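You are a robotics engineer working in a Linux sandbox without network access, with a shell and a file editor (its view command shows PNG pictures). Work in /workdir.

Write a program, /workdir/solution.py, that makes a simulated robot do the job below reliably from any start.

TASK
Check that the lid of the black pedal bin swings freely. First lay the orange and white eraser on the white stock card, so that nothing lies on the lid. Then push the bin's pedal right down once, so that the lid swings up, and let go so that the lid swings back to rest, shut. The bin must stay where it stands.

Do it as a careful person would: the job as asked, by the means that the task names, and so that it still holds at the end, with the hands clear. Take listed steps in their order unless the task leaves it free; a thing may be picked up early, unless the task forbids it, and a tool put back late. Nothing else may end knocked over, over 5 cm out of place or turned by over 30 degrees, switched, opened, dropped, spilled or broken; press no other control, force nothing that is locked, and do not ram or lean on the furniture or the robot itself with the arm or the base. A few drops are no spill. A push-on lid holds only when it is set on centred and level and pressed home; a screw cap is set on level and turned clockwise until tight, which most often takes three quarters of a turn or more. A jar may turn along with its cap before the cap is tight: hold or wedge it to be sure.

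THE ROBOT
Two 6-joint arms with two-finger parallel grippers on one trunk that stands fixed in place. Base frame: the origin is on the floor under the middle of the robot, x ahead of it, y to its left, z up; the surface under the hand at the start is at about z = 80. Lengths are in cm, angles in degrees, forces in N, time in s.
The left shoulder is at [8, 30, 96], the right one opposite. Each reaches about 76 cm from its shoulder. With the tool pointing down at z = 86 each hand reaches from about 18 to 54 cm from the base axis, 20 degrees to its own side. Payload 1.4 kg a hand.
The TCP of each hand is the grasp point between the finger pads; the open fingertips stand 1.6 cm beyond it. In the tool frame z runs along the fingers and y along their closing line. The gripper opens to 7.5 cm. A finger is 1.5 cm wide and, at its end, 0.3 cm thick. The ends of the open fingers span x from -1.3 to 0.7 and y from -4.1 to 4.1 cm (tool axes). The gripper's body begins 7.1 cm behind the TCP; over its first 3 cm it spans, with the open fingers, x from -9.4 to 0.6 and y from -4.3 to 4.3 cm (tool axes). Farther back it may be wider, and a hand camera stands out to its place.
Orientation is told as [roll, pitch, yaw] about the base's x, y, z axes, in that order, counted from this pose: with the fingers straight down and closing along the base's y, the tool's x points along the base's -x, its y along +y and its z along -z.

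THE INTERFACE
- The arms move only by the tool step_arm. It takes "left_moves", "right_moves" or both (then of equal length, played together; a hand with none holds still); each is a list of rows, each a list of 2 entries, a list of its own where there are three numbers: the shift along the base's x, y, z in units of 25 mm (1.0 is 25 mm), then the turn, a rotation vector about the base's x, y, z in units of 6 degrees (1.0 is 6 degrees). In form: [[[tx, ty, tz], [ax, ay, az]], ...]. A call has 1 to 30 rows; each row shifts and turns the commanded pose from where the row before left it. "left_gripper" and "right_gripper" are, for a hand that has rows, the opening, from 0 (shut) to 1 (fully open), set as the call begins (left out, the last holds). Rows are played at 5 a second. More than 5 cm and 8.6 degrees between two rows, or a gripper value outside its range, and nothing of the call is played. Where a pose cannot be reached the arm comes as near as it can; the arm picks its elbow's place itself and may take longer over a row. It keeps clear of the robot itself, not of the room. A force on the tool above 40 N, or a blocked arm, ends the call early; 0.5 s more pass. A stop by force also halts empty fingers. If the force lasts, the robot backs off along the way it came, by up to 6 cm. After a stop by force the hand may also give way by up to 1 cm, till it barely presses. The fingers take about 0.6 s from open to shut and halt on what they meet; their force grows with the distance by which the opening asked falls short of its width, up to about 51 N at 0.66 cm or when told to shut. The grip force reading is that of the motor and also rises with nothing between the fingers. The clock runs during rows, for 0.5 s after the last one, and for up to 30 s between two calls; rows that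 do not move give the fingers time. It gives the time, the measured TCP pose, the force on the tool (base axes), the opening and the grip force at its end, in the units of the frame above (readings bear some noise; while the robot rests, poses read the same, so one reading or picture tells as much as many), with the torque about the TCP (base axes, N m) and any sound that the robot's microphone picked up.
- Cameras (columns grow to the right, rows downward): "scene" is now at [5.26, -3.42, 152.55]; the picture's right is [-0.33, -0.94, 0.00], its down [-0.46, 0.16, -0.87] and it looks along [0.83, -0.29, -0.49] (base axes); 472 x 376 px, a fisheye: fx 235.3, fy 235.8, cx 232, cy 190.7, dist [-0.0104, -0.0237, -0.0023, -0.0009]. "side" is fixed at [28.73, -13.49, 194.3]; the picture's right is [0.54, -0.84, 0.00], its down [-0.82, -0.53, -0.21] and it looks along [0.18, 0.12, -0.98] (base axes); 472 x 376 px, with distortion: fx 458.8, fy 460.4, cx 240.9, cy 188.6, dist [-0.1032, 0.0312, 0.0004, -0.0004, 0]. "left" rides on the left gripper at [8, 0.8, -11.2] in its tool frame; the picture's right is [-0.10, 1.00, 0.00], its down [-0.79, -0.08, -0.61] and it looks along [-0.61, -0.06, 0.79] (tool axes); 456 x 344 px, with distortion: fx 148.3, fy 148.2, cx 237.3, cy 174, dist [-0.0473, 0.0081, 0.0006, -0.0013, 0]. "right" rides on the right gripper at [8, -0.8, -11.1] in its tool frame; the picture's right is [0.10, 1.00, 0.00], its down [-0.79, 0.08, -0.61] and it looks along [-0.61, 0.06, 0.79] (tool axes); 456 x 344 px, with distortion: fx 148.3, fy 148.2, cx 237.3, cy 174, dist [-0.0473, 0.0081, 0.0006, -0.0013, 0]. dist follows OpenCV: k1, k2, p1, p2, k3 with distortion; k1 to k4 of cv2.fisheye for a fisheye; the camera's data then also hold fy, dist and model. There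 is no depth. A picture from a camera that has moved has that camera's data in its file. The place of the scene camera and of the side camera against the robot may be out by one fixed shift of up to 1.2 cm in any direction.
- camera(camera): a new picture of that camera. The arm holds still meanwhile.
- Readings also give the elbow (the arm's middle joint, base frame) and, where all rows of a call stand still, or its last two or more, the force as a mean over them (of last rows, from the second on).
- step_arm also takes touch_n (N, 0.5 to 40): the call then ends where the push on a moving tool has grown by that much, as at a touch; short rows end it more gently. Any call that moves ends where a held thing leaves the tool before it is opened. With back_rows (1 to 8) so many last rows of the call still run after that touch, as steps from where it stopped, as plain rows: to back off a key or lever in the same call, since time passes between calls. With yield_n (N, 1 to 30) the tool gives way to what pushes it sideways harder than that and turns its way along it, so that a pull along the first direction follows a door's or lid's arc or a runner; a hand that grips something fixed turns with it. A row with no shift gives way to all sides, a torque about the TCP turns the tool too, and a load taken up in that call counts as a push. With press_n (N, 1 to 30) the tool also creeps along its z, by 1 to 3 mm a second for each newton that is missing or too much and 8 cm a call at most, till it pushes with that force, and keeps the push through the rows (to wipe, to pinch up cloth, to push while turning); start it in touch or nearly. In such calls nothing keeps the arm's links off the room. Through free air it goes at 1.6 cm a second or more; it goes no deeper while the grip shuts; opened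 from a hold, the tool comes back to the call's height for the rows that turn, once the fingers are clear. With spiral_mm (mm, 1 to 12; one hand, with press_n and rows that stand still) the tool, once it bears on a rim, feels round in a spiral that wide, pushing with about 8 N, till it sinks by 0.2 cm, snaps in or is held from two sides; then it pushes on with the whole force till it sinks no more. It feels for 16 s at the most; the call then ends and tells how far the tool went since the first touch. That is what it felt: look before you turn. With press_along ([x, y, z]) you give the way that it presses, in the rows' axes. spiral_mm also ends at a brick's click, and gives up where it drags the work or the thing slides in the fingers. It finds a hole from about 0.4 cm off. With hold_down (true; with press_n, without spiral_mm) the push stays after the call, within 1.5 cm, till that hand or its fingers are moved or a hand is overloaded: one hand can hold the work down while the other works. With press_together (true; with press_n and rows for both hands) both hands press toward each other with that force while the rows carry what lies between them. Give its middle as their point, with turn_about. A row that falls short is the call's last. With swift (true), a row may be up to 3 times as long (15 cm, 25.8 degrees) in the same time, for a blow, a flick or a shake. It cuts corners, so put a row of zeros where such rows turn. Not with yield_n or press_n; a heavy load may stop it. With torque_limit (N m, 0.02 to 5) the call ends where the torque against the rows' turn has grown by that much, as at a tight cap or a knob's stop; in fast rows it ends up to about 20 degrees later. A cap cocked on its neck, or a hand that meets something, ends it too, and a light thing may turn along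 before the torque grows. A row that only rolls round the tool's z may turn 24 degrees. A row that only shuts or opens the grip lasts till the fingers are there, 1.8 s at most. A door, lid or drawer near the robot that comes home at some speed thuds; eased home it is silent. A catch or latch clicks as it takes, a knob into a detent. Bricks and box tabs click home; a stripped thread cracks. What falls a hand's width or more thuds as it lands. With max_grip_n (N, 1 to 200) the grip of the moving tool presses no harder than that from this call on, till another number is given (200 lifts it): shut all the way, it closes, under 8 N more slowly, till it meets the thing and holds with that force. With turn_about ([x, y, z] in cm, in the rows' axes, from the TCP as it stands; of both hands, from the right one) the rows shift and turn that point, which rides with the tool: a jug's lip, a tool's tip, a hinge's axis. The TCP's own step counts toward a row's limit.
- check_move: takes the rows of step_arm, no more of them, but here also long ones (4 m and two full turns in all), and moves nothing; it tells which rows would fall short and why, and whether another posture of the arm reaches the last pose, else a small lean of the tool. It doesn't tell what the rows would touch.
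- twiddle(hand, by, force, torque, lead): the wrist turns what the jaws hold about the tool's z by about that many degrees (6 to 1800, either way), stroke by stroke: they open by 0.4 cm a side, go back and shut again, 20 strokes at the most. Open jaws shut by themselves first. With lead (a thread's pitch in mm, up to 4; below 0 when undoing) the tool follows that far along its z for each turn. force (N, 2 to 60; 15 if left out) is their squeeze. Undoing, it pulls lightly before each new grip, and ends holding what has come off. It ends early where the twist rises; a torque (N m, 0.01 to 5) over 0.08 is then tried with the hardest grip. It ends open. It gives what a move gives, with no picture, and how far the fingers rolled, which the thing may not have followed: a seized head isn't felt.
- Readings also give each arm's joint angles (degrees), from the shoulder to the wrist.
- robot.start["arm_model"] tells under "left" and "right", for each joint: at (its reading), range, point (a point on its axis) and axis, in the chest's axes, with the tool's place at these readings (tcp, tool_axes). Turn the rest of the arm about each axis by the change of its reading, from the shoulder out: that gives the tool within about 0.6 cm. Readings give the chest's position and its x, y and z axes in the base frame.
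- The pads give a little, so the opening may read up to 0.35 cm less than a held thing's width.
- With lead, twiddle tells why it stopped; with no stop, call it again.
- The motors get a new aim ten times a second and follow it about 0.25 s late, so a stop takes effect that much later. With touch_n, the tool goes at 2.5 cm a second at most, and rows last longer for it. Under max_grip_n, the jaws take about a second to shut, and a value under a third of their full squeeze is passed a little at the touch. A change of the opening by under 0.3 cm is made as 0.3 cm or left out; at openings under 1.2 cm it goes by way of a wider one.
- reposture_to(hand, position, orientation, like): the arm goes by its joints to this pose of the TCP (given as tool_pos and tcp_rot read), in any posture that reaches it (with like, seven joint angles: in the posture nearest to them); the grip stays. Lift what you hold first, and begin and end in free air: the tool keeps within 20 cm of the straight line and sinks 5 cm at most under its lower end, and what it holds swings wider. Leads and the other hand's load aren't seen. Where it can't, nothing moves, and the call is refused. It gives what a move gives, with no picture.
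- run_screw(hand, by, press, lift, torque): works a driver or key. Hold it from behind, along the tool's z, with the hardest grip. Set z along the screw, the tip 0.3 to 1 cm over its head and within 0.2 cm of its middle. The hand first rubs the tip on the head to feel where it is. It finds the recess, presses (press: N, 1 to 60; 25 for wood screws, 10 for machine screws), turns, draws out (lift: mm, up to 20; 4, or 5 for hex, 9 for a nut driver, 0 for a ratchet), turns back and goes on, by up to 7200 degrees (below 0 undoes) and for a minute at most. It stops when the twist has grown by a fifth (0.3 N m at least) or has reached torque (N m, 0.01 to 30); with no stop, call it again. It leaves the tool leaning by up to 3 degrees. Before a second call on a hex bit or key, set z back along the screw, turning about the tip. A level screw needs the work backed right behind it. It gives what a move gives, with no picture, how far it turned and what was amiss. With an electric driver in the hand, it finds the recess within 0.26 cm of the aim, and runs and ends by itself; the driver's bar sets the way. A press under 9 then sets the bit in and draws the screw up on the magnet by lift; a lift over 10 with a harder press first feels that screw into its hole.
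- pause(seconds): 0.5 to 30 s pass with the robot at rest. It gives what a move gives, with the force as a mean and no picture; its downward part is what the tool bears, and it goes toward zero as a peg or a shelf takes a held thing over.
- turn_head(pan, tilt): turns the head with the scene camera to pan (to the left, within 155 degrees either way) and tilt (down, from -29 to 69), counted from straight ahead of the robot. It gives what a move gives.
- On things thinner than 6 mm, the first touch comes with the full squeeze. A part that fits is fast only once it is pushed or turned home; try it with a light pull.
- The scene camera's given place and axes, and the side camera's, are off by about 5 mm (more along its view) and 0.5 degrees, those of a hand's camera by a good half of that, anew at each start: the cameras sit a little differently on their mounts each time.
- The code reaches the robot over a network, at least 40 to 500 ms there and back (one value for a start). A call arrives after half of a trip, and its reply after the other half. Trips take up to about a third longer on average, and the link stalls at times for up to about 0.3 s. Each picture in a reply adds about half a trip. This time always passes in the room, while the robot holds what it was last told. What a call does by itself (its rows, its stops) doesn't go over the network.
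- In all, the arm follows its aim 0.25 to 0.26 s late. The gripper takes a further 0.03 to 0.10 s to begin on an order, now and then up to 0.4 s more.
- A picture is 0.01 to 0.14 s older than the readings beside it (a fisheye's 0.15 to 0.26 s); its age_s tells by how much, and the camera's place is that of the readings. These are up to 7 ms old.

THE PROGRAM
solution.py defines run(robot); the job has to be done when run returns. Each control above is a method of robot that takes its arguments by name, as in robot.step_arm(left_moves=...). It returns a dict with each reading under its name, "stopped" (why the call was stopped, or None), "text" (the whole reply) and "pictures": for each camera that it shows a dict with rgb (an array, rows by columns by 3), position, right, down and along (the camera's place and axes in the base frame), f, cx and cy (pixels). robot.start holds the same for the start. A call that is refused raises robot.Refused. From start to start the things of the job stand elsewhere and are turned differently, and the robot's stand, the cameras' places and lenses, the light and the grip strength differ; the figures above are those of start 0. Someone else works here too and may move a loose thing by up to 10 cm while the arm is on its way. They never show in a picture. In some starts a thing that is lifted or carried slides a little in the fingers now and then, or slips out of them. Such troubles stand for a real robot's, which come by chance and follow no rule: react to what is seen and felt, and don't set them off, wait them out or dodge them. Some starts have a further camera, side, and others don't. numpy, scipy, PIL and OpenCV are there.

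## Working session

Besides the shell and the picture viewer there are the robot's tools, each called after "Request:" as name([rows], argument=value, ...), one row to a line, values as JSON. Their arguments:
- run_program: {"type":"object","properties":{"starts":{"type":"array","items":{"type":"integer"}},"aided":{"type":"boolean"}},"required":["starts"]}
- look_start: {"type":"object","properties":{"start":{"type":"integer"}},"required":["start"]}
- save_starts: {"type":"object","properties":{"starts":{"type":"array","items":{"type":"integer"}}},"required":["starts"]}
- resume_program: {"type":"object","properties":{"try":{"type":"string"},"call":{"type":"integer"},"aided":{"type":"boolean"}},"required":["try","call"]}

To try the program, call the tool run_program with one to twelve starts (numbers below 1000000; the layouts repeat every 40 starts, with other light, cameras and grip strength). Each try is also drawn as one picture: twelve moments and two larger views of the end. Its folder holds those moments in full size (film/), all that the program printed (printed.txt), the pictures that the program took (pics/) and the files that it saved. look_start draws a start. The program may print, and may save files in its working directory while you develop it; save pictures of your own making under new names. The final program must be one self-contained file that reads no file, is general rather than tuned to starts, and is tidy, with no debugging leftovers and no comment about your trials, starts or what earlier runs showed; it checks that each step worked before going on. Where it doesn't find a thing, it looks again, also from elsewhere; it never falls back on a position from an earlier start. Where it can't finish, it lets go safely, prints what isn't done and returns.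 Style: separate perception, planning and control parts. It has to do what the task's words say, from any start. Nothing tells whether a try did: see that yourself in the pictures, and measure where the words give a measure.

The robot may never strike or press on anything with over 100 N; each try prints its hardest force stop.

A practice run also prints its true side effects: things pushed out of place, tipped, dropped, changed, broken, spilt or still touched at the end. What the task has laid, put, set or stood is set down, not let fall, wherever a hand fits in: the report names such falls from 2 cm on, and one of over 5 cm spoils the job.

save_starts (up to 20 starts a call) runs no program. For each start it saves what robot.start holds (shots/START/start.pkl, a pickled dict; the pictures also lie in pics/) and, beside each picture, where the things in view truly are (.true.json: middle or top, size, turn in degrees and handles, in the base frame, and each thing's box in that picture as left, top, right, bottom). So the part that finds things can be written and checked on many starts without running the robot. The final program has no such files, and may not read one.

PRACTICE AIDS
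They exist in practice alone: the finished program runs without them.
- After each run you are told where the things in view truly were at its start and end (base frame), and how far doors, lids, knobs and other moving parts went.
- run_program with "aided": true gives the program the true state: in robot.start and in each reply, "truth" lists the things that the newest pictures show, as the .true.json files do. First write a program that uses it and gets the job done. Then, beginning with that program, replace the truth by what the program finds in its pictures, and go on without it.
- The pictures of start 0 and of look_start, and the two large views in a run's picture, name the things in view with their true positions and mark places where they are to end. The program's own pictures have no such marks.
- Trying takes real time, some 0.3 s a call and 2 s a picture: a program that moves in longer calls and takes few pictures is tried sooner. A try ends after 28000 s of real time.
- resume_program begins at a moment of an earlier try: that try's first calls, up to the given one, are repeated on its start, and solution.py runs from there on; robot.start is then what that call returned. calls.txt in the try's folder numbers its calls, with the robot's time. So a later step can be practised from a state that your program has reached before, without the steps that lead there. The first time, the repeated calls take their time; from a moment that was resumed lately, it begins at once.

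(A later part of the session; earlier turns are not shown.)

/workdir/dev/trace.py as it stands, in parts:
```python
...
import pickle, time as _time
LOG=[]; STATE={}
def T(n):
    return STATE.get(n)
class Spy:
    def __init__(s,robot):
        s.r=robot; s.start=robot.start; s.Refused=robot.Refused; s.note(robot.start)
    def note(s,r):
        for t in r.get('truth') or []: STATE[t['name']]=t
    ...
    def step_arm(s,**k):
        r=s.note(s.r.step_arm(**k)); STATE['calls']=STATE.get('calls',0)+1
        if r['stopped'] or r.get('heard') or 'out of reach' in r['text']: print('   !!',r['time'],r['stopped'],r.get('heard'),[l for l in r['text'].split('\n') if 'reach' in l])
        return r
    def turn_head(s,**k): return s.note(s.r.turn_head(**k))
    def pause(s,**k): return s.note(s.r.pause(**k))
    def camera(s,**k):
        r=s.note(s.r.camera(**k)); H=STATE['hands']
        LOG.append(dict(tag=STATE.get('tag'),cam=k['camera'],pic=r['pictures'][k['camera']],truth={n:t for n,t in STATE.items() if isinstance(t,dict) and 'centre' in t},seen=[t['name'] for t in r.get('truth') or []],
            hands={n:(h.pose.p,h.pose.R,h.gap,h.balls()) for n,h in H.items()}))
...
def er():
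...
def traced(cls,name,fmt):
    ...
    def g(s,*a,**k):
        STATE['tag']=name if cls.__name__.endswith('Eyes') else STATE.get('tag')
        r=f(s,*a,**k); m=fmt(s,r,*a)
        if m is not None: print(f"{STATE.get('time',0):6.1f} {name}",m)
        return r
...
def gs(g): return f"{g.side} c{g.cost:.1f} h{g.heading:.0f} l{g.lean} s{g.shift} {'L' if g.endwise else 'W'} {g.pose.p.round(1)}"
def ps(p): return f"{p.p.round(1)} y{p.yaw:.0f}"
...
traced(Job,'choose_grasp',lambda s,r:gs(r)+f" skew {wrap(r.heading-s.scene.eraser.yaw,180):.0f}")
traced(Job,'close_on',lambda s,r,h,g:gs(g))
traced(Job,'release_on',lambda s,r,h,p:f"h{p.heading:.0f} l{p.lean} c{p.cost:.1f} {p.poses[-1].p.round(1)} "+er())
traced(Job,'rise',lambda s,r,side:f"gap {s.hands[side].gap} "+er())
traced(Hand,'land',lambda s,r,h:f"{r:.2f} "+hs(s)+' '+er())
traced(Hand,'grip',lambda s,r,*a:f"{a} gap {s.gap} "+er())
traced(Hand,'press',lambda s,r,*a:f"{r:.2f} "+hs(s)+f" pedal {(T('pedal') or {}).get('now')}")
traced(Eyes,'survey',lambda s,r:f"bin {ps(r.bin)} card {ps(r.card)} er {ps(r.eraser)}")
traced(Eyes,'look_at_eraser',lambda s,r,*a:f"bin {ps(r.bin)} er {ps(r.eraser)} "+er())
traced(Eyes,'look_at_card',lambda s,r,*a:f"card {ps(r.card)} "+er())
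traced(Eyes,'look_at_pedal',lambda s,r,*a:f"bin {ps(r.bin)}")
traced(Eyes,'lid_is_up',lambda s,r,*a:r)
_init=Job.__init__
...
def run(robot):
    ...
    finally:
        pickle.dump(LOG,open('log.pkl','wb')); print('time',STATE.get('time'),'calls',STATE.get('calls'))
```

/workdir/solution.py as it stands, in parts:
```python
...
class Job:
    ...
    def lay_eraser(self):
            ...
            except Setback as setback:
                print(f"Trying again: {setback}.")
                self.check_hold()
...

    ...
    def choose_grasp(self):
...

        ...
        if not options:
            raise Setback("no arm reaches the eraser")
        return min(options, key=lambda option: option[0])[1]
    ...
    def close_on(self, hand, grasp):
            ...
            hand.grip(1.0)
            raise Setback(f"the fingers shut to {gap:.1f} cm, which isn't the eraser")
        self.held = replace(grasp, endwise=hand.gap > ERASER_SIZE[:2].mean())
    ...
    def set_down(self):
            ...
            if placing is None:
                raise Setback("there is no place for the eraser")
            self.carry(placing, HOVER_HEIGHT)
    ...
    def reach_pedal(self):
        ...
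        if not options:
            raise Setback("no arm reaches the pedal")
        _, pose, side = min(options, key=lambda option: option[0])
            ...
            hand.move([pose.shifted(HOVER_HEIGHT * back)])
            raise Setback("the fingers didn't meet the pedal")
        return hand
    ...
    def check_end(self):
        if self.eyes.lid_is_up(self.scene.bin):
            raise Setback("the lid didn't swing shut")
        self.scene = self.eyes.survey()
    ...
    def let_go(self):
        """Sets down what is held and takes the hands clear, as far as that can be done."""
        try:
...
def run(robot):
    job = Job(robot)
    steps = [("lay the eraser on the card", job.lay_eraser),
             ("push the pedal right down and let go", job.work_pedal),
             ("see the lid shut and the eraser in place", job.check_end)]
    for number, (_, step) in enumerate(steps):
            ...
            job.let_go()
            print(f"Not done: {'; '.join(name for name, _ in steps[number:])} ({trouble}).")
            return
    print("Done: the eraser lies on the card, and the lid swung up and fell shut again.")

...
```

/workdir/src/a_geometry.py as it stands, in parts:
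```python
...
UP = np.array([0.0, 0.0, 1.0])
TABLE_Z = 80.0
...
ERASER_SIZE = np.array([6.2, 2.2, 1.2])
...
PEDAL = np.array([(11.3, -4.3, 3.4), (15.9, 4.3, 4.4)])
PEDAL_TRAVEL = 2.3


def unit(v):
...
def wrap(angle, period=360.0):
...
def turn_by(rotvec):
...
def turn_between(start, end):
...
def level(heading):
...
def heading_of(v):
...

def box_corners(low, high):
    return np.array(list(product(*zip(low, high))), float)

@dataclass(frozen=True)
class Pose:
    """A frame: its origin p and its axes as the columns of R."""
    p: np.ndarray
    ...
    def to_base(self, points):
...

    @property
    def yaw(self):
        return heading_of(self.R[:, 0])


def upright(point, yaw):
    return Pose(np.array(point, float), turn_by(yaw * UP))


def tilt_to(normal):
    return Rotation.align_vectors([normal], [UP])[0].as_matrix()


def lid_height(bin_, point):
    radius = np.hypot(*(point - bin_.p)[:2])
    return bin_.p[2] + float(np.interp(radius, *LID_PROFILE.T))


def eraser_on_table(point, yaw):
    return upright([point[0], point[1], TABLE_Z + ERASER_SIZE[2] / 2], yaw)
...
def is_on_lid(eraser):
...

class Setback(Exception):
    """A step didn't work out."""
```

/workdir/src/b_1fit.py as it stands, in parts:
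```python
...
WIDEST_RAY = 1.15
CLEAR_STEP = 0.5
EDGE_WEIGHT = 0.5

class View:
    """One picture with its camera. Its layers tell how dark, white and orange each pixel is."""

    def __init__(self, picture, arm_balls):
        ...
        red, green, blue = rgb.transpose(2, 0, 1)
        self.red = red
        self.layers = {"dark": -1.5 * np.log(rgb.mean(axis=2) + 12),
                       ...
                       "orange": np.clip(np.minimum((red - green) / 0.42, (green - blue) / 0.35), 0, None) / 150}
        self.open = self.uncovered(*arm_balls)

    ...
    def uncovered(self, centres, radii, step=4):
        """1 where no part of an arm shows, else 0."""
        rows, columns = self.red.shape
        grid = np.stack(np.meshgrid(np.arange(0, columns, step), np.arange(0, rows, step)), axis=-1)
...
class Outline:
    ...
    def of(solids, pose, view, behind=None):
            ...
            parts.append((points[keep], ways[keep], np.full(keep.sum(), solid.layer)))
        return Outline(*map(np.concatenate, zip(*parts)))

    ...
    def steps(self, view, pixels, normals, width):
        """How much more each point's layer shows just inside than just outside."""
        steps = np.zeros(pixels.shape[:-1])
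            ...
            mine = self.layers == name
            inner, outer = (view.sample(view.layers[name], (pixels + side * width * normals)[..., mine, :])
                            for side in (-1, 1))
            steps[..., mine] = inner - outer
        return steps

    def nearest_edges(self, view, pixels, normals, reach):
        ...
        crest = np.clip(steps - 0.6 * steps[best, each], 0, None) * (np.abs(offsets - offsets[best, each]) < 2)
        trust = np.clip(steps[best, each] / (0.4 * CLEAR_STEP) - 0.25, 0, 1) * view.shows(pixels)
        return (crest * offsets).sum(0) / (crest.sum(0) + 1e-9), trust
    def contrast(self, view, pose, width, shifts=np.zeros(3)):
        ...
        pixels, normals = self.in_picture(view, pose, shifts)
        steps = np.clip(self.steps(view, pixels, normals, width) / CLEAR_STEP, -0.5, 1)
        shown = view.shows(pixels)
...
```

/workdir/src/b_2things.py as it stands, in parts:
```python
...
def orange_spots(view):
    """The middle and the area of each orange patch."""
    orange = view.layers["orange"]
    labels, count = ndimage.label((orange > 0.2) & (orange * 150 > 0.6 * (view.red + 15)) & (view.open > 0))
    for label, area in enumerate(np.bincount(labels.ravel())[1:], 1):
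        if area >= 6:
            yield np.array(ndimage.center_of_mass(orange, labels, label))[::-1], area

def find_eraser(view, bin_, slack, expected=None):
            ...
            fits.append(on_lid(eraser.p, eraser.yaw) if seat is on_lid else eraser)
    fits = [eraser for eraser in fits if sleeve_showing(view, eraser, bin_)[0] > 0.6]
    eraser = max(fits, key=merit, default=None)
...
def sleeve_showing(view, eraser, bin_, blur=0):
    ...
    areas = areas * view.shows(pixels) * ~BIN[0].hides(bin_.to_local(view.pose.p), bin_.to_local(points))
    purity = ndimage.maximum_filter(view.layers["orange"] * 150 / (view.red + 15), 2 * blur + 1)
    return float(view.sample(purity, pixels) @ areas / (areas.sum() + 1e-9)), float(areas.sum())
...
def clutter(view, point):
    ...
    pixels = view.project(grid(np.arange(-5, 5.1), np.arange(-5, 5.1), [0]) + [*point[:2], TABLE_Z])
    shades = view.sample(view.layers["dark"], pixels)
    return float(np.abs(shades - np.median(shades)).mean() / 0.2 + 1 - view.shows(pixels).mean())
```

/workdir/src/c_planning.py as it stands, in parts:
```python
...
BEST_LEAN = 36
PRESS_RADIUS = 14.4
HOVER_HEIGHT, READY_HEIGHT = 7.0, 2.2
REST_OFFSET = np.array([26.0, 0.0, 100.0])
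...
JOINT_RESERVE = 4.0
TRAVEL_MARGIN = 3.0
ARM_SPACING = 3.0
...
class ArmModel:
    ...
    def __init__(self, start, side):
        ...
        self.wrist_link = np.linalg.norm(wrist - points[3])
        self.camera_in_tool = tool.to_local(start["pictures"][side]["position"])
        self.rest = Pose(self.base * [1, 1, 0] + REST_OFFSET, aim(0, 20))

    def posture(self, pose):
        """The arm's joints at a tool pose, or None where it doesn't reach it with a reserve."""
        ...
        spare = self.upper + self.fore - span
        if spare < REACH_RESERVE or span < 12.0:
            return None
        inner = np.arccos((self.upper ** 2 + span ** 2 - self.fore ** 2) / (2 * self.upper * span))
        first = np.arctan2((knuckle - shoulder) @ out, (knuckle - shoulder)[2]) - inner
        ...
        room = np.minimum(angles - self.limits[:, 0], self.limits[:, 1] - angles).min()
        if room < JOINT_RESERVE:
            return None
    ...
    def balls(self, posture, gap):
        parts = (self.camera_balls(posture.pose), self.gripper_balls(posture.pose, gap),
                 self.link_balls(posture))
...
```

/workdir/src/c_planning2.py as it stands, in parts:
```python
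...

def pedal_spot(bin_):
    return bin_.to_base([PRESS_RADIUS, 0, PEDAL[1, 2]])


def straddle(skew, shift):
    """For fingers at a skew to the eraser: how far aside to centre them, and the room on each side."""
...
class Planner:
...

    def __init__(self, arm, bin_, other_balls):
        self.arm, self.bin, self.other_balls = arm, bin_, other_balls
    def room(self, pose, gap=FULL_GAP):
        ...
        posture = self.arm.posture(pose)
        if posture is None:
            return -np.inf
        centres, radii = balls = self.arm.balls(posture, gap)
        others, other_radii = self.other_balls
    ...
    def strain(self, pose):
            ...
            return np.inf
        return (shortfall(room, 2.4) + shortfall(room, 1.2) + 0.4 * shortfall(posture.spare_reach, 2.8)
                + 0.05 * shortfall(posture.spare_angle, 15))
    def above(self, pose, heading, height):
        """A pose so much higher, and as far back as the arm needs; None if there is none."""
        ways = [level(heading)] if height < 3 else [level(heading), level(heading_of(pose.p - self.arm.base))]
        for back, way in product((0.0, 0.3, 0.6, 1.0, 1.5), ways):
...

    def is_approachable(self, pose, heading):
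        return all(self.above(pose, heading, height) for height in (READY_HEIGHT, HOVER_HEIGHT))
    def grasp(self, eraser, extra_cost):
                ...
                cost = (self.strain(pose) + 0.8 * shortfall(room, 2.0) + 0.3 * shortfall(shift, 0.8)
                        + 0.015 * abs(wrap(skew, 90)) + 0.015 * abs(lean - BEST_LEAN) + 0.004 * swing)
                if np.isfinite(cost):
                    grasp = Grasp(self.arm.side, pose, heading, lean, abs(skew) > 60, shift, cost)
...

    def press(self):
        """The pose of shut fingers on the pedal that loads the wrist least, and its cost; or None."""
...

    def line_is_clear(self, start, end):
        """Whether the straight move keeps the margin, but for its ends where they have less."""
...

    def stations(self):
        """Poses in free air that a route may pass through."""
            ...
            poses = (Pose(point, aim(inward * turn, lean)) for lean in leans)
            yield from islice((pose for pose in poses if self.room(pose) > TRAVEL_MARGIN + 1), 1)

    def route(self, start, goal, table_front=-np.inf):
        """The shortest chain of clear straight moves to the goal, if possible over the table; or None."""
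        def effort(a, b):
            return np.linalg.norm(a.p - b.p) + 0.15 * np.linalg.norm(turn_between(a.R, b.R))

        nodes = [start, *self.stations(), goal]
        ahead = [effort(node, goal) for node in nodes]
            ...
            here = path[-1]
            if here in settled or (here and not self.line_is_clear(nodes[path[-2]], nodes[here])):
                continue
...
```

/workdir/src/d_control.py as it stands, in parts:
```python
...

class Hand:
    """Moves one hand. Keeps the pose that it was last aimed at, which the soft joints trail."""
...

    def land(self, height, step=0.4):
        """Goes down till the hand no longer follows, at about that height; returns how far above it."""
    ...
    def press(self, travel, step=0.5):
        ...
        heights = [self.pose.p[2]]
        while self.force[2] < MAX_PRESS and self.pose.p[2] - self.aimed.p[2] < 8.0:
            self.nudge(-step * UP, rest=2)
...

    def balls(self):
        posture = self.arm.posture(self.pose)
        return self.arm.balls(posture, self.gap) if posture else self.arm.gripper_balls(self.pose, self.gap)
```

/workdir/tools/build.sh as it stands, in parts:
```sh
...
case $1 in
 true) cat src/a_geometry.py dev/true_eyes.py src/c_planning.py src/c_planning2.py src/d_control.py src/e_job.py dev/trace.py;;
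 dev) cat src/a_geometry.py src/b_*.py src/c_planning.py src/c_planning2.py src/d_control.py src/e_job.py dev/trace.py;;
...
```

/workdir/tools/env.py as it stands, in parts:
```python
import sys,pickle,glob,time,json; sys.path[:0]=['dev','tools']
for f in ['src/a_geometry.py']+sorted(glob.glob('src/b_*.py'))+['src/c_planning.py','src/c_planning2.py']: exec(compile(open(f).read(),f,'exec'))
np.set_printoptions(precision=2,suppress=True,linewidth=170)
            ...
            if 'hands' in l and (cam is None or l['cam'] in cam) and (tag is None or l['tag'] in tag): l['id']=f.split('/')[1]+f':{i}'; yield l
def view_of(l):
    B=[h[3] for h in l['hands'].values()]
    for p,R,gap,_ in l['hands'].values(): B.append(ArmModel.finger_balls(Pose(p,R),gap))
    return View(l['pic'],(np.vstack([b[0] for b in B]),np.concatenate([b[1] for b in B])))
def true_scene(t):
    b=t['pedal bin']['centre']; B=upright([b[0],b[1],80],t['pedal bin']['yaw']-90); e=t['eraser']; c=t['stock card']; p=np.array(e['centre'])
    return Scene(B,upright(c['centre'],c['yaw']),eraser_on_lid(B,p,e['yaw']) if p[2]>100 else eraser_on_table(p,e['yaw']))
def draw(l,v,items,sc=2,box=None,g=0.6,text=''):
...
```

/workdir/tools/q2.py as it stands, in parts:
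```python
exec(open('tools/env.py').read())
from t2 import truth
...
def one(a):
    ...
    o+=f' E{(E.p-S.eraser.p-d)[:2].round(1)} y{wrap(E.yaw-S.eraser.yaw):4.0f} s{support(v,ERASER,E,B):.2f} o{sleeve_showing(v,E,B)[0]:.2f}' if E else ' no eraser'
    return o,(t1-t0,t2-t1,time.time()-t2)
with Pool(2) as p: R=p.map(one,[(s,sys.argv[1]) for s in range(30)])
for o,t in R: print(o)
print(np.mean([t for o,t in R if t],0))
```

```bash
cd /workdir; python3 - <<'EOF'
s=open('src/b_1fit.py').read()
a=s.index('        self.red = red'); b=s.index('        self.open =')
s=s[:a]+'''        grey, white = rgb.mean(axis=2), rgb.min(axis=2)
        self.orange = np.clip(np.minimum((red - green) / 0.42, (green - blue) / 0.35), 0, None)
        self.purity = self.orange / (red + 15)
        self.layers = {"dark": (-grey, (cv2.GaussianBlur(grey, (0, 0), 5) + 12) / 3),
                       "white": (white, (cv2.GaussianBlur(white, (0, 0), 5) + 40) / 6),
                       "orange": (self.orange, np.full_like(grey, 70))}
'''+s[b:]
s=s.replace("Its layers tell how dark, white and orange each pixel is.\"\"\"","\n\n    Its layers tell how dark, white and orange each pixel is, and how large a clear step is there.\n    \"\"\"").replace("camera. \n","camera.\n")
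s=s.replace("self.red.shape","self.orange.shape")
s=s.replace('''            inner, outer = (view.sample(view.layers[name], (pixels + side * width * normals)[..., mine, :])
                            for side in (-1, 1))
            steps[..., mine] = inner - outer
''','''            values, clear_step = view.layers[name]
            here, out = pixels[..., mine, :], width * normals[..., mine, :]
            step = view.sample(values, here - out) - view.sample(values, here + out)
            steps[..., mine] = step / view.sample(clear_step, here)
''').replace('just inside than just outside."""','just inside than just outside, in clear steps."""')
s=s.replace("/ (0.4 * CLEAR_STEP)","/ 0.4").replace(" / CLEAR_STEP, -0.5",", -0.5").replace("CLEAR_STEP = 0.5\n","")
open('src/b_1fit.py','w').write(s)
s=open('src/b_2things.py').read()
s=s.replace('''    orange = view.layers["orange"]
    labels, count = ndimage.label((orange > 0.2) & (orange * 150 > 0.6 * (view.red + 15)) & (view.open > 0))
''','''    labels, _ = ndimage.label((view.orange > 25) & (view.purity > 0.55) & (view.open > 0))
''').replace("center_of_mass(orange,","center_of_mass(view.orange,").replace('view.layers["orange"] * 150 / (view.red + 15)','view.purity')
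s=s.replace('''    shades = view.sample(view.layers["dark"], pixels)
    return float(np.abs(shades - np.median(shades)).mean() / 0.2 + 1 - view.shows(pixels).mean())''','''    shades, clear_steps = (view.sample(layer, pixels) for layer in view.layers["dark"])
    return float(2 * np.abs(shades - np.median(shades)).mean() / clear_steps.mean() + 1 - view.shows(pixels).mean())''')
s=s.replace("bin_)[0] > 0.6]","bin_)[0] > 0.5]")
open('src/b_2things.py','w').write(s)
s=open('tools/env.py').read()
s=s.replace("eraser_on_lid(B,p,e['yaw'])","eraser_on_lid(B,p,e['yaw']+180)").replace("eraser_on_table(p,e['yaw'])","eraser_on_table(p,e['yaw']+180)")
open('tools/env.py','w').write("import os; os.environ['OMP_NUM_THREADS']=os.environ['OPENBLAS_NUM_THREADS']='1'\n"+s)
s=open('tools/q2.py').read()
s=s.replace("    return o,(t1-t0,t2-t1,time.time()-t2)","    return o,([*d[:2],dz,sb,*(C.p-S.card.p-d)[:2],*(E.p-S.eraser.p-d)[:2],wrap(E.yaw-S.eraser.yaw),support(v,ERASER,E,B),sleeve_showing(v,E,B)[0],lid_angle(v,B)] if C and E else None)")
s=s[:s.index("for o,t in R")]+'''for o,t in R:
    if t is None or np.hypot(*t[4:6])>1.5 or np.hypot(*t[6:8])>0.8 or abs(t[8])>10 or t[11]>9: print(o)
A=np.array([t for o,t in R if t]); print('bx by dz sb cx cy ex ey eyaw se pur lid'); print(A.mean(0)); print(A.std(0)); print(A.min(0)); print(A.max(0))
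'''
open('tools/q2.py','w').write(s)
EOF
python3 tools/q2.py scene; python3 tools/q2.py side
```

```text
 8 sc B[1.9 0.2] dz 3.3 y -0 s0.87 lid 0 C[-0.4  0.6] y  1 s1.00 E[ 0.8 -0.4] y  -0 s0.92 o0.82
bx by dz sb cx cy ex ey eyaw se pur lid
[ 0.68  0.06  1.25  0.9  -0.25  0.21  0.21 -0.1   0.36  0.92  0.86  0.9 ]
[0.66 0.51 0.66 0.05 0.19 0.17 0.23 0.16 2.26 0.06 0.07 1.37]
[-0.5  -1.24  0.08  0.76 -0.57 -0.11 -0.12 -0.44 -5.86  0.82  0.67  0.  ]
[2.06 1.27 3.33 0.98 0.33 0.64 0.76 0.16 7.33 1.   1.   3.  ]
bx by dz sb cx cy ex ey eyaw se pur lid
[ 0.21  0.02  0.93  0.8  -0.13  0.03 -0.16 -0.03 -0.07  0.95  0.96  1.6 ]
[0.41 0.35 0.46 0.06 0.12 0.14 0.09 0.08 0.6  0.06 0.08 2.29]
[-0.54 -0.48 -0.16  0.67 -0.39 -0.24 -0.34 -0.22 -1.88  0.75  0.65  0.  ]
[1.15 0.86 1.84 0.92 0.09 0.31 0.04 0.17 1.22 1.   1.05 9.  ]
```

```bash
cd /workdir; cat > src/b_3eyes.py <<'EOF'


class Eyes:
    """Takes pictures and finds the things in them.

    The head finds them on the table. A hand's camera then finds them as that arm reckons places,
    which takes out the centimetres by which the arm's readings are off.
    """
    HEAD_AIMS = ((-5, 45), (15, 52), (-25, 52), (0, 30))
    HEAD_SLACK, HAND_SLACK = (0.05, 0.05), (1.0, 2.5)

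    def __init__(self, robot, hands):
        self.robot, self.hands = robot, hands
        self.head_aim = None
        self.head_error = 0.0
        self.overview = None
        self.surveyed = None

    def view(self, camera):
        balls = joined([hand.balls() for hand in self.hands.values()])
        return View(self.robot.camera(camera=camera)["pictures"][camera], balls)

    def head_view(self, head_aim=None):
        head_aim = head_aim or self.head_aim
        if head_aim != self.head_aim:
            self.robot.turn_head(pan=head_aim[0], tilt=head_aim[1])
            self.robot.pause(seconds=0.5)
            self.head_aim = head_aim
        return self.view("scene").raised(self.head_error)

    def overviews(self):
        """Views of the whole table, each with the bin, and with the camera's height set right by the bin."""
        cameras = [self.HEAD_AIMS[0], *(["side"] if "side" in self.robot.start["pictures"] else []),
                   *self.HEAD_AIMS[1:]]
        for camera in cameras:
            view = self.view(camera) if camera == "side" else self.head_view(camera)
            bin_ = find_bin(view)
            if bin_:
                error = TABLE_Z - bin_.p[2]
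                self.head_error += 0.0 if camera == "side" else error
                yield view.raised(error), bin_.shifted(error * UP)

    def survey(self, expected=None):
        """Finds all three things, from other angles too where one is missing."""
        card = eraser = found_bin = None
        for view, bin_ in self.overviews():
            seen = find_eraser(view, bin_, self.HEAD_SLACK, expected)
            if seen:
                self.overview, found_bin, eraser = view, bin_, seen
            card = find_card(view, bin_, np.append(WORK_AREA.mean(axis=0), TABLE_Z), 48, self.HEAD_SLACK) or card
            if card and eraser:
                self.surveyed = Scene(found_bin, card, eraser)
                return self.surveyed
        raise Setback(f"the {'card' if eraser else 'eraser'} isn't to be seen")

    def look_at_eraser(self, hand, scene, spread):
        view = self.view(hand.side)
        if not is_on_lid(scene.eraser):
            eraser = find_eraser(view, scene.bin, self.HAND_SLACK, scene.eraser)
            if eraser is None and sleeve_showing(view, scene.eraser, scene.bin)[1] > 100 and spread > 2:
                raise Setback("the eraser isn't where it was")
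            return replace(scene, eraser=eraser or scene.eraser)
        bin_ = refine_bin(view, scene.bin, scene.eraser.p, spread)
        if bin_ is None and spread > 2:
            raise Setback("the hand's camera doesn't make out the lid")
        scene = scene.with_bin(bin_ or scene.bin)
        purity, area = sleeve_showing(view, scene.eraser, scene.bin, blur=4)
        if area < 60:
            self.check_eraser_from_the_head()
            return scene
        if purity < 0.4:
            raise Setback("the eraser isn't where it was")
        eraser = fit(view, ERASER, scene.eraser, (0.6, 0.6, 0.3, 1, 1, 4), behind=scene.bin)
        return replace(scene, eraser=eraser)

    def check_eraser_from_the_head(self):
        purity, area = sleeve_showing(self.head_view(), self.surveyed.eraser, self.surveyed.bin, blur=1)
        if area > 25 and purity < 0.4:
            raise Setback("the eraser isn't where it was")

    def look_at_card(self, hand, scene):
        card = (find_card(self.view(hand.side), scene.bin, scene.card.p, 13, self.HAND_SLACK)
                or find_card(self.head_view(), scene.bin, scene.card.p, 13, self.HEAD_SLACK))
        return replace(scene, card=card or scene.card)

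    def look_at_pedal(self, hand, bin_, spread):
        return refine_bin(self.view(hand.side), bin_, pedal_spot(bin_), spread)

    def lid_angle(self):
        return lid_angle(self.head_view(self.HEAD_AIMS[0]), self.surveyed.bin)

    def clutter_at(self, point):
        return clutter(self.overview, point)
EOF
python3 - <<'EOF'
def edit(f,*pairs):
    s=open(f).read()
    for a,b in zip(pairs[::2],pairs[1::2]):
        assert a in s,(f,a); s=s.replace(a,b)
    open(f,'w').write(s)
open('tools/ed.py','w').write('''def edit(f,*pairs):
    s=open(f).read()
    for a,b in zip(pairs[::2],pairs[1::2]):
        if isinstance(a,tuple):
            i=s.index(a[0]); j=s.index(a[1],i) if a[1] else len(s); s=s[:i]+b+s[j:]
        else:
            assert a in s,(f,a); s=s.replace(a,b)
    open(f,'w').write(s)
''')
exec(open('tools/ed.py').read())
edit('src/a_geometry.py','''def box_corners''','''def joined(groups):
    """Joins groups of arrays, such as the centres and radii of balls, part by part."""
    return tuple(np.concatenate(parts) for parts in zip(*groups))


def box_corners''','''def eraser_on_table''','''def pedal_spot(bin_):
    return bin_.to_base([PRESS_RADIUS, 0, PEDAL[1, 2]])


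def eraser_on_table''',"PEDAL_TRAVEL = 2.3\n","PEDAL_TRAVEL = 2.3\nPRESS_RADIUS = 14.4\n")
edit('src/b_1fit.py',"Outline(*map(np.concatenate, zip(*parts)))","Outline(*joined(parts))")
edit('src/c_planning.py',"PRESS_RADIUS = 14.4\n","","TRAVEL_MARGIN = 3.0","TRAVEL_MARGINS = (5.0, 3.0, 1.0)",
 ('        parts = (self.camera_balls','\n\n@dataclass'),'''        return joined([self.camera_balls(posture.pose), self.gripper_balls(posture.pose, gap),
                       self.link_balls(posture)])
''',"def posture(self, pose):","def posture(self, pose, reserve=1.0):","spare < REACH_RESERVE or","spare < reserve * REACH_RESERVE or","room < JOINT_RESERVE","room < reserve * JOINT_RESERVE",
 "        inner = np.arccos((self.upper ** 2 + span ** 2 - self.fore ** 2) / (2 * self.upper * span))","        inner = np.arccos(min(1.0, (self.upper ** 2 + span ** 2 - self.fore ** 2) / (2 * self.upper * span)))")
edit('src/c_planning2.py',('def pedal_spot','def straddle'),'',
 ('    def __init__(self, arm, bin_','        if posture is None'),'''    def __init__(self, arm, bin_, other_balls, gap=FULL_GAP):
        self.arm, self.bin, self.other_balls, self.gap = arm, bin_, other_balls, gap

    def room(self, pose):
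        """The least distance from the arm to anything at this pose; -inf if it is out of reach."""
        posture = self.arm.posture(pose, reserve=0.3)
''',"self.arm.balls(posture, gap)","self.arm.balls(posture, self.gap)",
 "0.4 * shortfall(posture.spare_reach, 2.8)","0.35 * shortfall(posture.spare_reach, 3.5)",
 ('        ways = [level(heading)] if height','    def is_approachable'),'''        if height < HOVER_HEIGHT:
            ways, needed = [level(heading)], min(0.3, self.room(pose))
        else:
            ways, needed = [level(heading), level(heading_of(pose.p - self.arm.base))], 4.0
        for back, way in product((0.0, 0.3, 0.6, 1.0, 1.4, 1.8), ways):
            higher = pose.shifted(height * (UP - back * way))
            posture = self.arm.posture(higher)
            if posture and posture.spare_reach > REACH_RESERVE + 0.1 * height and self.room(higher) > needed:
                return higher
        return None

''',"+ 0.015 * abs(lean - BEST_LEAN) + 0.004 * swing)","+ 0.015 * abs(lean - BEST_LEAN) + 0.004 * swing\n                        + 0.03 * shortfall(75, lean))",
 ('    def line_is_clear','    def stations'),'''    def line_is_clear(self, start, end, margin):
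        """Whether the straight move keeps the margin, but near its ends where they have less."""
        def room(pose):
            tips = self.arm.finger_balls(pose, self.gap)
            return min(self.room(pose), clearance(self.bin, tips))

        length = max(np.linalg.norm(end.p - start.p), 0.4 * np.linalg.norm(turn_between(start.R, end.R)))
        first, last = (max(room(pose), -2.0) - 0.4 for pose in (start, end))
        return all(room(start.toward(end, part)) > min(margin, first + 0.04 * margin * part * length,
                                                       last + 0.04 * margin * (1 - part) * length)
                   for part in np.linspace(0, 1, int(length / 2) + 3)[1:-1])

''',"def stations(self):","def stations(self, margin):","self.room(pose) > TRAVEL_MARGIN + 1","self.room(pose) > margin + 0.5",
 '''    def route(self, start, goal, table_front=-np.inf):
        """The shortest chain of clear straight moves to the goal, if possible over the table; or None."""
''','''    def route(self, start, goal, table_front):
        """A chain of straight moves to the goal with as wide a margin as can be had; or None."""
        return next(filter(None, (self.shortest_route(start, goal, table_front, margin)
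                                  for margin in TRAVEL_MARGINS)), None)

    def shortest_route(self, start, goal, table_front, margin):
        """Stations in front of the table count as a long way round."""
''',"self.stations()","self.stations(margin)","nodes[path[-2]], nodes[here])","nodes[path[-2]], nodes[here], margin)")
edit('src/d_control.py',('class Setback','class Hand'),'',
 ('    def land(','    def press('),'''    @property
    def lag(self):
        """How far the hand is above its aim."""
        return self.pose.p[2] - self.aimed.p[2]

    def land(self, height, free_lag):
        """Goes down till the hand rests lightly on something at about that height; returns how far above it.

        A touch shows as more lag than the hand had in free air. Higher up, it must be a firm one.
        """
        while self.pose.p[2] > height - 2.5:
            pressed = self.lag - free_lag
            if pressed > (0.8 if self.pose.p[2] < height + 0.5 else 1.7):
                self.nudge((pressed - 0.5) * UP)
                break
            self.nudge(-0.4 * UP)
        return self.pose.p[2] - height

''',"self.pose.p[2] - self.aimed.p[2] < 8.0","self.lag < 8.0",
 ('    def balls(self)',None),'''    def balls(self):
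        posture = self.arm.posture(self.pose, reserve=-5.0)
        body = self.arm.balls(posture, self.gap) if posture else self.arm.gripper_balls(self.pose, self.gap)
        return joined([body, self.arm.finger_balls(self.pose, self.gap)])
''')
EOF
cat > src/e_job.py <<'EOF'


# ======================================================================================
# The job
# ======================================================================================

ERASER_ROUNDS = 12
PEDAL_ROUNDS = 3
RELAY_COST = 0.5
LID_UP, LID_SHUT = 40, 15


class Job:
    def __init__(self, robot):
        self.hands = {side: Hand(robot, side) for side in ("left", "right")}
        self.eyes = Eyes(robot, self.hands)
        self.table_front = min(hand.pose.p[0] for hand in self.hands.values())
        self.scene = None
        self.held = None
        self.laid = None
        self.missed = []
        self.lid_as_seen = {}

    def planner(self, side, bin_=None, gap=FULL_GAP):
        other = self.hands["left" if side == "right" else "right"]
        return Planner(self.hands[side].arm, bin_ or self.scene.bin, other.balls(), gap)

    def travel(self, hand, goal, bin_=None, opening=None, pace=3.0):
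        gap = hand.gap if opening is None else opening * FULL_GAP
        table_front = self.table_front if self.held else -np.inf
        route = goal and self.planner(hand.side, bin_, gap).route(hand.pose, goal, table_front)
        if not route:
            raise Setback(f"the {hand.side} arm finds no clear way")
        hand.move(route, pace, opening=opening)

    def rise(self, hand, bin_=None):
        """Takes the hand up from a surface, at first in the plane of its fingers."""
        planner, heading = self.planner(hand.side, bin_), heading_of(np.cross(hand.pose.R[:, 1], UP))
        poses = [planner.above(hand.pose, heading, height) for height in (READY_HEIGHT, HOVER_HEIGHT)]
        hand.move([pose for pose in poses if pose] or [hand.pose.shifted(4 * (UP - level(heading)))], pace=1.5)

    def withdraw(self):
        """Takes the empty hands back, clear of the things and out of the head's view of them."""
        for hand in self.hands.values():
            if np.linalg.norm(hand.pose.p - hand.arm.rest.p) < 3 or (self.held and self.held.side == hand.side):
                continue
            if self.scene:
                self.travel(hand, hand.arm.rest)
            else:
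                hand.move([hand.pose.shifted(6 * UP), hand.arm.rest])

    # ---- Laying the eraser on the card

    def lay_eraser(self):
        """Moves the eraser till it is seen on the card. For a far card, one arm leaves it for the other."""
        for _ in range(ERASER_ROUNDS):
            try:
                self.withdraw()
                if self.held is None:
                    self.scene = self.eyes.survey(self.laid)
                    if not is_on_lid(self.scene.eraser) and margin_on_card(self.scene.eraser, self.scene.card) > -0.2:
                        return
                    self.pick_up(self.choose_grasp())
                self.set_down()
            except Setback as setback:
                print(f"Trying again: {setback}.")
                if self.held and not self.still_holds():
                    self.held = None
        raise Setback("the eraser isn't seen on the card")

    def still_holds(self):
        return self.hands[self.held.side].gap > ERASER_SIZE[2] - 0.4

    def check_hold(self):
        if not self.still_holds():
            raise Setback("the eraser slipped out of the fingers")

    def scene_for(self, side):
        """The scene as that arm reckons places, as far as its camera has shown that yet."""
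        if is_on_lid(self.scene.eraser) and side in self.lid_as_seen:
            return self.scene.with_bin(self.lid_as_seen[side])
        return self.scene

    def choose_grasp(self):
        def like_missed(grasp):
            return sum(0.4 for miss in self.missed
                       if miss.side == grasp.side and np.linalg.norm(miss.pose.p - grasp.pose.p) < 4
                       and abs(wrap(miss.heading - grasp.heading)) < 20)

        options = []
        for side in self.hands:
            scene = self.scene_for(side)
            grasp = self.planner(side, scene.bin).grasp(scene.eraser, like_missed)
            if grasp:
                placing = self.placing_on_card(grasp)
                relay_cost = 1.0 + RELAY_COST if is_on_lid(scene.eraser) else 10.0
                options.append((grasp.cost + (0.4 * placing.cost if placing else relay_cost), grasp))
        if not options:
            self.lid_as_seen.clear()
            raise Setback("no arm reaches the eraser")
        return min(options, key=lambda option: option[0])[1]

    def pick_up(self, grasp):
        hand, scene = self.hands[grasp.side], self.scene_for(grasp.side)
        self.missed.append(grasp)
        try:
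            for height, spread in ((HOVER_HEIGHT, 4.0), (READY_HEIGHT, 1.0)):
                for _ in range(3):
                    goal = self.planner(hand.side, scene.bin).above(grasp.pose, grasp.heading, height)
                    self.travel(hand, goal, scene.bin, opening=1.0)
                    scene = self.eyes.look_at_eraser(hand, scene, spread)
                    planned, grasp = grasp, self.regrasp(hand, scene)
                    if (np.linalg.norm(turn_between(planned.pose.R, grasp.pose.R)) < 15
                            and np.linalg.norm(planned.pose.p - grasp.pose.p) < 1.0 + spread):
                        break
                else:
                    raise Setback("the looks at the eraser don't agree")
            self.close_on(hand, grasp, scene.bin)
        finally:
            if np.linalg.norm(hand.pose.p - scene.eraser.p) < HOVER_HEIGHT - 1:
                self.rise(hand, scene.bin)
        self.check_hold()
        self.missed.pop()
        self.laid = scene.eraser.carried(upright(grasp.pose.p, grasp.heading), upright(grasp.pose.p, 0))

    def regrasp(self, hand, scene):
        """The grasp for the eraser as the hand's camera has just shown it, with little turning of the hand."""
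        if is_on_lid(scene.eraser):
            self.lid_as_seen[hand.side] = scene.bin
        grasp = self.planner(hand.side, scene.bin).grasp(
            scene.eraser, lambda other: 0.025 * np.linalg.norm(turn_between(other.pose.R, hand.pose.R)))
        if grasp is None:
            raise Setback(f"the {hand.side} arm doesn't reach the eraser")
        return grasp

    def close_on(self, hand, grasp, bin_):
        hand.steer(self.planner(hand.side, bin_).above(grasp.pose, grasp.heading, READY_HEIGHT))
        hand.move([hand.corrected(grasp.pose.shifted(1.1 * UP))], pace=0.7)
        if hand.land(grasp.pose.p[2], hand.lag) > (0.9 if is_on_lid(self.scene.eraser) else 1.5):
            raise Setback("the fingers didn't get down beside the eraser")
        hand.grip(0.0)
        gap = hand.gap
        if np.abs(gap + 0.1 - ERASER_SIZE).min() > 0.5:
            hand.grip(1.0)
            raise Setback(f"the fingers shut to {gap:.1f} cm, which isn't the eraser")
        self.held = replace(grasp, endwise=gap > ERASER_SIZE[:2].mean())

    def placing_on_card(self, grasp, like=None):
        def cost(placing, eraser):
            margin = margin_on_card(eraser, self.scene.card)
            change = abs(wrap(placing.heading - like.heading)) + abs(placing.lean - like.lean) if like else 0
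            off_middle = np.linalg.norm((eraser.p - self.scene.card.p)[:2])
            return 0.8 * shortfall(margin, 1.6) + 0.2 * off_middle + 0.01 * change if margin > 0.3 else np.inf

        spots = self.scene.card.to_base([[along, 0, 0] for along in (-2.2, 0, 2.2)])
        return self.planner(grasp.side).placing(grasp, spots, cost)

    def placing_for_relay(self):
        """On a bare part of the table, on the card's side of the bin, where both arms reach."""
        bin_y, card = self.scene.bin.p[1], self.scene.card
        spots = grid(self.table_front + np.array([3, 8]), bin_y + np.sign(card.p[1] - bin_y) * np.array([17, 21, 25]),
                     [TABLE_Z])

        def cost(_, eraser):
            return 2 * self.eyes.clutter_at(eraser.p) + 0.15 * shortfall(np.linalg.norm(eraser.p - self.scene.bin.p), 25)

        placing = self.planner(self.held.side).placing(self.held, spots, cost)
        if placing is None:
            raise Setback("there is no place for the eraser")
        return placing

    def set_down(self):
        hand, placing = self.hands[self.held.side], self.placing_on_card(self.held)
        for _ in range(3):
            if placing is None:
                break
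            self.carry(hand, placing, HOVER_HEIGHT)
            card, self.scene = self.scene.card, self.eyes.look_at_card(hand, self.scene)
            placing = self.placing_on_card(self.held, like=placing)
            if np.linalg.norm(self.scene.card.p - card.p) < 2.5:
                break
        self.release_on(hand, placing or self.placing_for_relay())

    def carry(self, hand, placing, height):
        self.travel(hand, self.planner(hand.side).above(placing.poses[0], placing.heading, height), pace=2.5)
        self.check_hold()

    def release_on(self, hand, placing):
        """Lowers the eraser in a loose grip, in which it can turn till it lies flat, and lets go of it."""
        if hand.pose.p[2] > placing.poses[0].p[2] + HOVER_HEIGHT + 3:
            self.carry(hand, placing, HOVER_HEIGHT)
        self.carry(hand, placing, READY_HEIGHT + 1)
        try:
            hand.grip(0.0, LOOSE_GRIP)
            hand.move([hand.corrected(placing.poses[0].shifted(1.6 * UP))], pace=0.7)
            free_lag = hand.lag
            hand.move([hand.corrected(pose.shifted(0.8 * UP)) for pose in placing.poses], pace=0.5, rest=0)
            hand.land(placing.poses[-1].p[2], free_lag)
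            hand.grip(min(1.0, (hand.gap + 3.0) / FULL_GAP))
            self.held, self.laid = None, upright(hand.pose.p, self.laid.yaw + placing.heading)
        finally:
            self.rise(hand)

    # ---- Working the pedal

    def work_pedal(self):
        """Pushes the pedal right down and lets go. It starts afresh only as long as the pedal hasn't moved."""
        for _ in range(PEDAL_ROUNDS):
            try:
                hand, way_back = self.reach_pedal()
            except Setback as setback:
                print(f"Trying again: {setback}.")
                self.withdraw()
                self.scene = self.eyes.survey(self.laid)
                continue
            try:
                travel = hand.press(PEDAL_TRAVEL)
                angle = self.eyes.lid_angle()
            finally:
                hand.move(way_back[:1], pace=0.25)
                hand.move(way_back[1:])
                self.withdraw()
            if angle > LID_UP and travel > PEDAL_TRAVEL - 0.6:
                return
            if angle > LID_SHUT or travel > 1.0:
                raise Setback(f"the pedal went down {travel:.1f} cm and the lid rose {angle} degrees")
        raise Setback("the pedal didn't move")

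    def reach_pedal(self):
        """Sets shut fingertips on the pedal; returns the hand and the poses that it came by."""
        options = [(*press, side) for side in self.hands if (press := self.planner(side).press())]
        if not options:
            raise Setback("no arm reaches the pedal")
        _, pose, side = min(options, key=lambda option: option[0])
        hand, bin_, back = self.hands[side], self.scene.bin, -pose.R[:, 2]
        self.travel(hand, pose.shifted(HOVER_HEIGHT * back - 2 * level(bin_.yaw + 180)), opening=0.0)
        way_back = [hand.aimed]
        try:
            for offset, spread in ((3.5 * back, 4.0), (READY_HEIGHT * UP, 1.5)):
                seen = self.eyes.look_at_pedal(hand, bin_, spread)
                if seen is None:
                    raise Setback("the hand's camera doesn't make out the pedal")
                axes, bin_ = seen.R @ bin_.R.T @ pose.R, seen
                pose = Pose(pedal_spot(bin_) - axes @ SHUT_TIP, axes)
                hand.steer(pose.shifted(offset))
            way_back.insert(0, hand.aimed)
            hand.move([hand.corrected(pose.shifted(1.0 * UP))], pace=0.7)
            if abs(hand.land(pose.p[2], hand.lag)) > 1.5:
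                raise Setback("the fingers didn't meet the pedal")
        except Setback:
            hand.move(way_back)
            raise
        return hand, way_back

    # ---- The end

    def check_end(self):
        if self.eyes.lid_angle() > LID_SHUT:
            raise Setback("the lid didn't swing shut")
        self.lay_eraser()

    def let_go(self):
        """Sets down what is held and takes the hands clear, as far as that can be done."""
        try:
            if self.held:
                self.release_on(self.hands[self.held.side], self.placing_for_relay())
            self.withdraw()
        except Setback as setback:
            print(f"The hands aren't clear: {setback}.")


def run(robot):
    job = Job(robot)
    steps = [("lay the eraser on the card", job.lay_eraser),
             ("push the pedal right down and let go", job.work_pedal),
             ("see the lid shut and the eraser in place", job.check_end)]
    for number, (_, step) in enumerate(steps):
        try:
            step()
        except (Setback, robot.Refused) as trouble:
            job.let_go()
            print(f"Not done: {'; '.join(name for name, _ in steps[number:])} ({trouble}).")
            return
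    print("Done: the eraser lies on the card, and the lid swung up and fell shut again.")
EOF
python3 - <<'EOF'
exec(open('/workdir/tools/ed.py').read())
edit('/workdir/dev/trace.py',"LOG=[]; STATE={}\n","""LOG=[]; STATE={}
_print=print
def trace(*a):
    with open('trace.txt','a') as f: _print(*a,file=f)
def print(*a):
    trace(*a); _print(*a)
""","print('   !!'","trace('   !!'","if m is not None: print(","if m is not None: trace(",
"lambda s,r,h,g:gs(g)","lambda s,r,h,g,b:gs(g)","lambda s,r,side:f\"gap {s.hands[side].gap} \"","lambda s,r,h,*a:f\"gap {h.gap} \"","lambda s,r,h:f\"{r:.2f} \"","lambda s,r,h,fl:f\"{r:.2f} free {fl:.1f} \"",
"lambda s,r:f\"bin {ps(r.bin)} card {ps(r.card)} er {ps(r.eraser)}\"","lambda s,r,*a:f\"bin {ps(r.bin)} card {ps(r.card)} er {ps(r.eraser)} \"+er()",
"f\"bin {ps(r.bin)} er {ps(r.eraser)} \"+er()","f\"bin turn {turn_between(turn_by(180*UP),r.bin.R).round(1)} er {ps(r.eraser)} \"+er()",
"lambda s,r,*a:f\"bin {ps(r.bin)}\")","lambda s,r,*a:r and f\"{pedal_spot(r).round(1)} turn {turn_between(turn_by(180*UP),r.R).round(1)}\")","'lid_is_up'","'lid_angle'",
"        r=f(s,*a,**k); m=","        if cls.__name__=='Eyes': STATE['args']=[x for x in a if not isinstance(x,Hand)]\n        r=f(s,*a,**k); m=",
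"LOG.append(dict(tag","LOG.append(dict(args=flat(STATE.get('args')),tag",
"class Spy","""def flat(x):
    if isinstance(x,Pose): return ('P',x.p,x.R)
    if isinstance(x,Scene): return ('S',flat(x.bin),flat(x.card),flat(x.eraser))
    if isinstance(x,list): return [flat(y) for y in x]
    return x
class Spy""","print('time',STATE","trace('time',STATE")
edit('/workdir/tools/env.py',"    for p,R,gap,_ in l['hands'].values(): B.append(ArmModel.finger_balls(Pose(p,R),gap))\n","    for p,R,gap,_ in l['hands'].values(): B.append(ArmModel.finger_balls(Pose(p,R),gap))\n","def view_of","""def unflat(x):
    if isinstance(x,list): return [unflat(y) for y in x]
    if isinstance(x,tuple): return Pose(*x[1:]) if x[0]=='P' else Scene(*map(unflat,x[1:]))
    return x
def view_of""")
EOF
tools/build.sh dev
```

```text
(no output)
```

Request:
run_program(starts=[4,1], aided=true)

```text
start 4: the program ran to its end; ended at 208 s after 116 calls; force stops 0; side effects: none; picture: runs/009_start4/film.png
truly, at the start (base frame, cm): eraser middle [54.7, -12.1, 119.4], turned -77.0 degrees; stock card middle [57.4, 18.9, 80.0], turned -9.0 degrees; pedal middle [41.5, -10.0, 83.9], turned to -0.0 degrees (shut 0.0, open 6.0); sponge middle [63.0, 33.0, 81.6]; rubber stamp middle [63.0, -38.0, 83.9], turned -90.0 degrees; pedal bin middle [55.0, -10.0, 97.2], turned -90.0 degrees; spray bottle middle [62.5, 48.0, 93.5], turned -70.0 degrees; ink pad middle [72.0, -29.0, 80.8], turned -90.0 degrees; spray bottle trigger middle [61.2, 51.4, 102.5], turned to -0.0 degrees (shut 0.0, open 20.0); pedal bin lid middle [54.9, -10.0, 116.3], turned to -0.0 degrees (shut 0.0, open 94.0); microfibre cloth middle [81.2, 37.7, 81.9], its own corners [[85.3, 48.1, 80.3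], [90.8, 35.3, 80.3], [73.9, 30.5, 80.3], [81.5, 43.3, 84.5]], 32% lying open; price card middle [80.3, 15.0, 84.4], turned -90.0 degrees; label roll middle [83.0, -29.0, 83.1], turned -90.0 degrees; print key middle [71.2, -61.6, 85.2], slid to -0.0 (shut 0.0, open 0.3)
truly, at the end (base frame, cm): eraser middle [57.3, 18.8, 80.7], turned -14.0 degrees; stock card middle [57.4, 18.9, 80.0], turned -9.0 degrees; pedal middle [41.5, -10.0, 83.9], turned to -0.0 degrees (shut 0.0, open 6.0); pedal bin middle [55.0, -10.0, 97.2], turned -90.0 degrees; pedal bin lid middle [54.9, -10.0, 116.3], turned to -0.0 degrees (shut 0.0, open 94.0); sponge middle [63.0, 33.0, 81.6]; spray bottle trigger middle [61.2, 51.4, 102.5], turned to -0.0 degrees (shut 0.0, open 20.0); spray bottle middle [62.5, 48.0, 93.5], turned -70.0 degrees; rubber stamp middle [63.0, -38.0, 83.9], turned -90.0 degrees; ink pad middle [72.0, -29.0, 80.8], turned -90.0 degrees
truly, parts that move: pedal turns from 0 (shut) to 6 (open) degrees: -0 at the start, -0 to 6.5 on the way, -0 at the end; spray bottle trigger turns from 0 (shut) to 20 (open) degrees: -0 at the start, -0 to -0 on the way, -0 at the end; pedal bin lid turns from 0 (shut) to 94 (open) degrees: -0 at the start, -0 to 35.5 on the way, -0 at the end; print key slides from 0 (shut) to 3 (open) mm: -0 at the start, -0 to -0 on the way, -0 at the end
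Trying again: the eraser isn't where it was.
Trying again: the left arm stopped: stopped in row 3 (left hand): the held thing left the tool; the commanded pose is now the measured one.
Trying again: the left arm stopped: out of reach.
Done: the eraser lies on the card, and the lid swung up and fell shut again.

start 1: the program ran to its end; ended at 113 s after 69 calls; force stops 0; side effects: none; picture: runs/009_start1/film.png
truly, at the start (base frame, cm): eraser middle [55.2, -12.3, 119.4], turned 71.0 degrees; stock card middle [36.8, 18.3, 80.0], turned -140.0 degrees; pedal middle [41.5, -10.0, 83.9], turned to -0.0 degrees (shut 0.0, open 6.0); sponge middle [63.0, 33.0, 81.6]; pedal bin middle [55.0, -10.0, 97.2], turned -90.0 degrees; rubber stamp middle [63.0, -38.0, 83.9], turned -90.0 degrees; spray bottle middle [62.5, 48.0, 93.5], turned -70.0 degrees; ink pad middle [72.0, -29.0, 80.8], turned -90.0 degrees; pedal bin lid middle [54.9, -10.0, 116.3], turned to -0.0 degrees (shut 0.0, open 94.0); microfibre cloth middle [81.2, 37.7, 81.9], its own corners [[85.3, 48.1, 80.3], [90.8, 35.3, 80.3], [73.9, 30.5, 80.3], [81.5, 43.3, 84.5]], 32% lying open; price card middle [80.3, 15.0, 84.4], turned -90.0 degrees; label roll middle [83.0, -29.0, 83.1], turned -90.0 degrees
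truly, at the end (base frame, cm): eraser middle [37.7, 18.5, 80.7], turned 58.0 degrees; stock card middle [36.8, 18.2, 80.0], turned -141.0 degrees; pedal middle [41.5, -10.0, 83.9], turned to -0.0 degrees (shut 0.0, open 6.0); pedal bin middle [55.0, -10.0, 97.2], turned -90.0 degrees; pedal bin lid middle [54.9, -10.0, 116.3], turned to -0.0 degrees (shut 0.0, open 94.0); sponge middle [63.0, 33.0, 81.6]; spray bottle trigger middle [61.2, 51.4, 102.5], turned to -0.0 degrees (shut 0.0, open 20.0); spray bottle middle [62.5, 48.0, 93.5], turned -70.0 degrees; rubber stamp middle [63.0, -38.0, 83.9], turned -90.0 degrees; ink pad middle [72.0, -29.0, 80.8], turned -90.0 degrees
truly, parts that move: pedal turns from 0 (shut) to 6 (open) degrees: -0 at the start, -0 to 6.5 on the way, -0 at the end; pedal bin lid turns from 0 (shut) to 94 (open) degrees: -0 at the start, -0 to 68.2 on the way, -0 at the end; spray bottle trigger turns from 0 (shut) to 20 (open) degrees: -0 at the start, -0 to -0 on the way, -0 at the end
Done: the eraser lies on the card, and the lid swung up and fell shut again.
```

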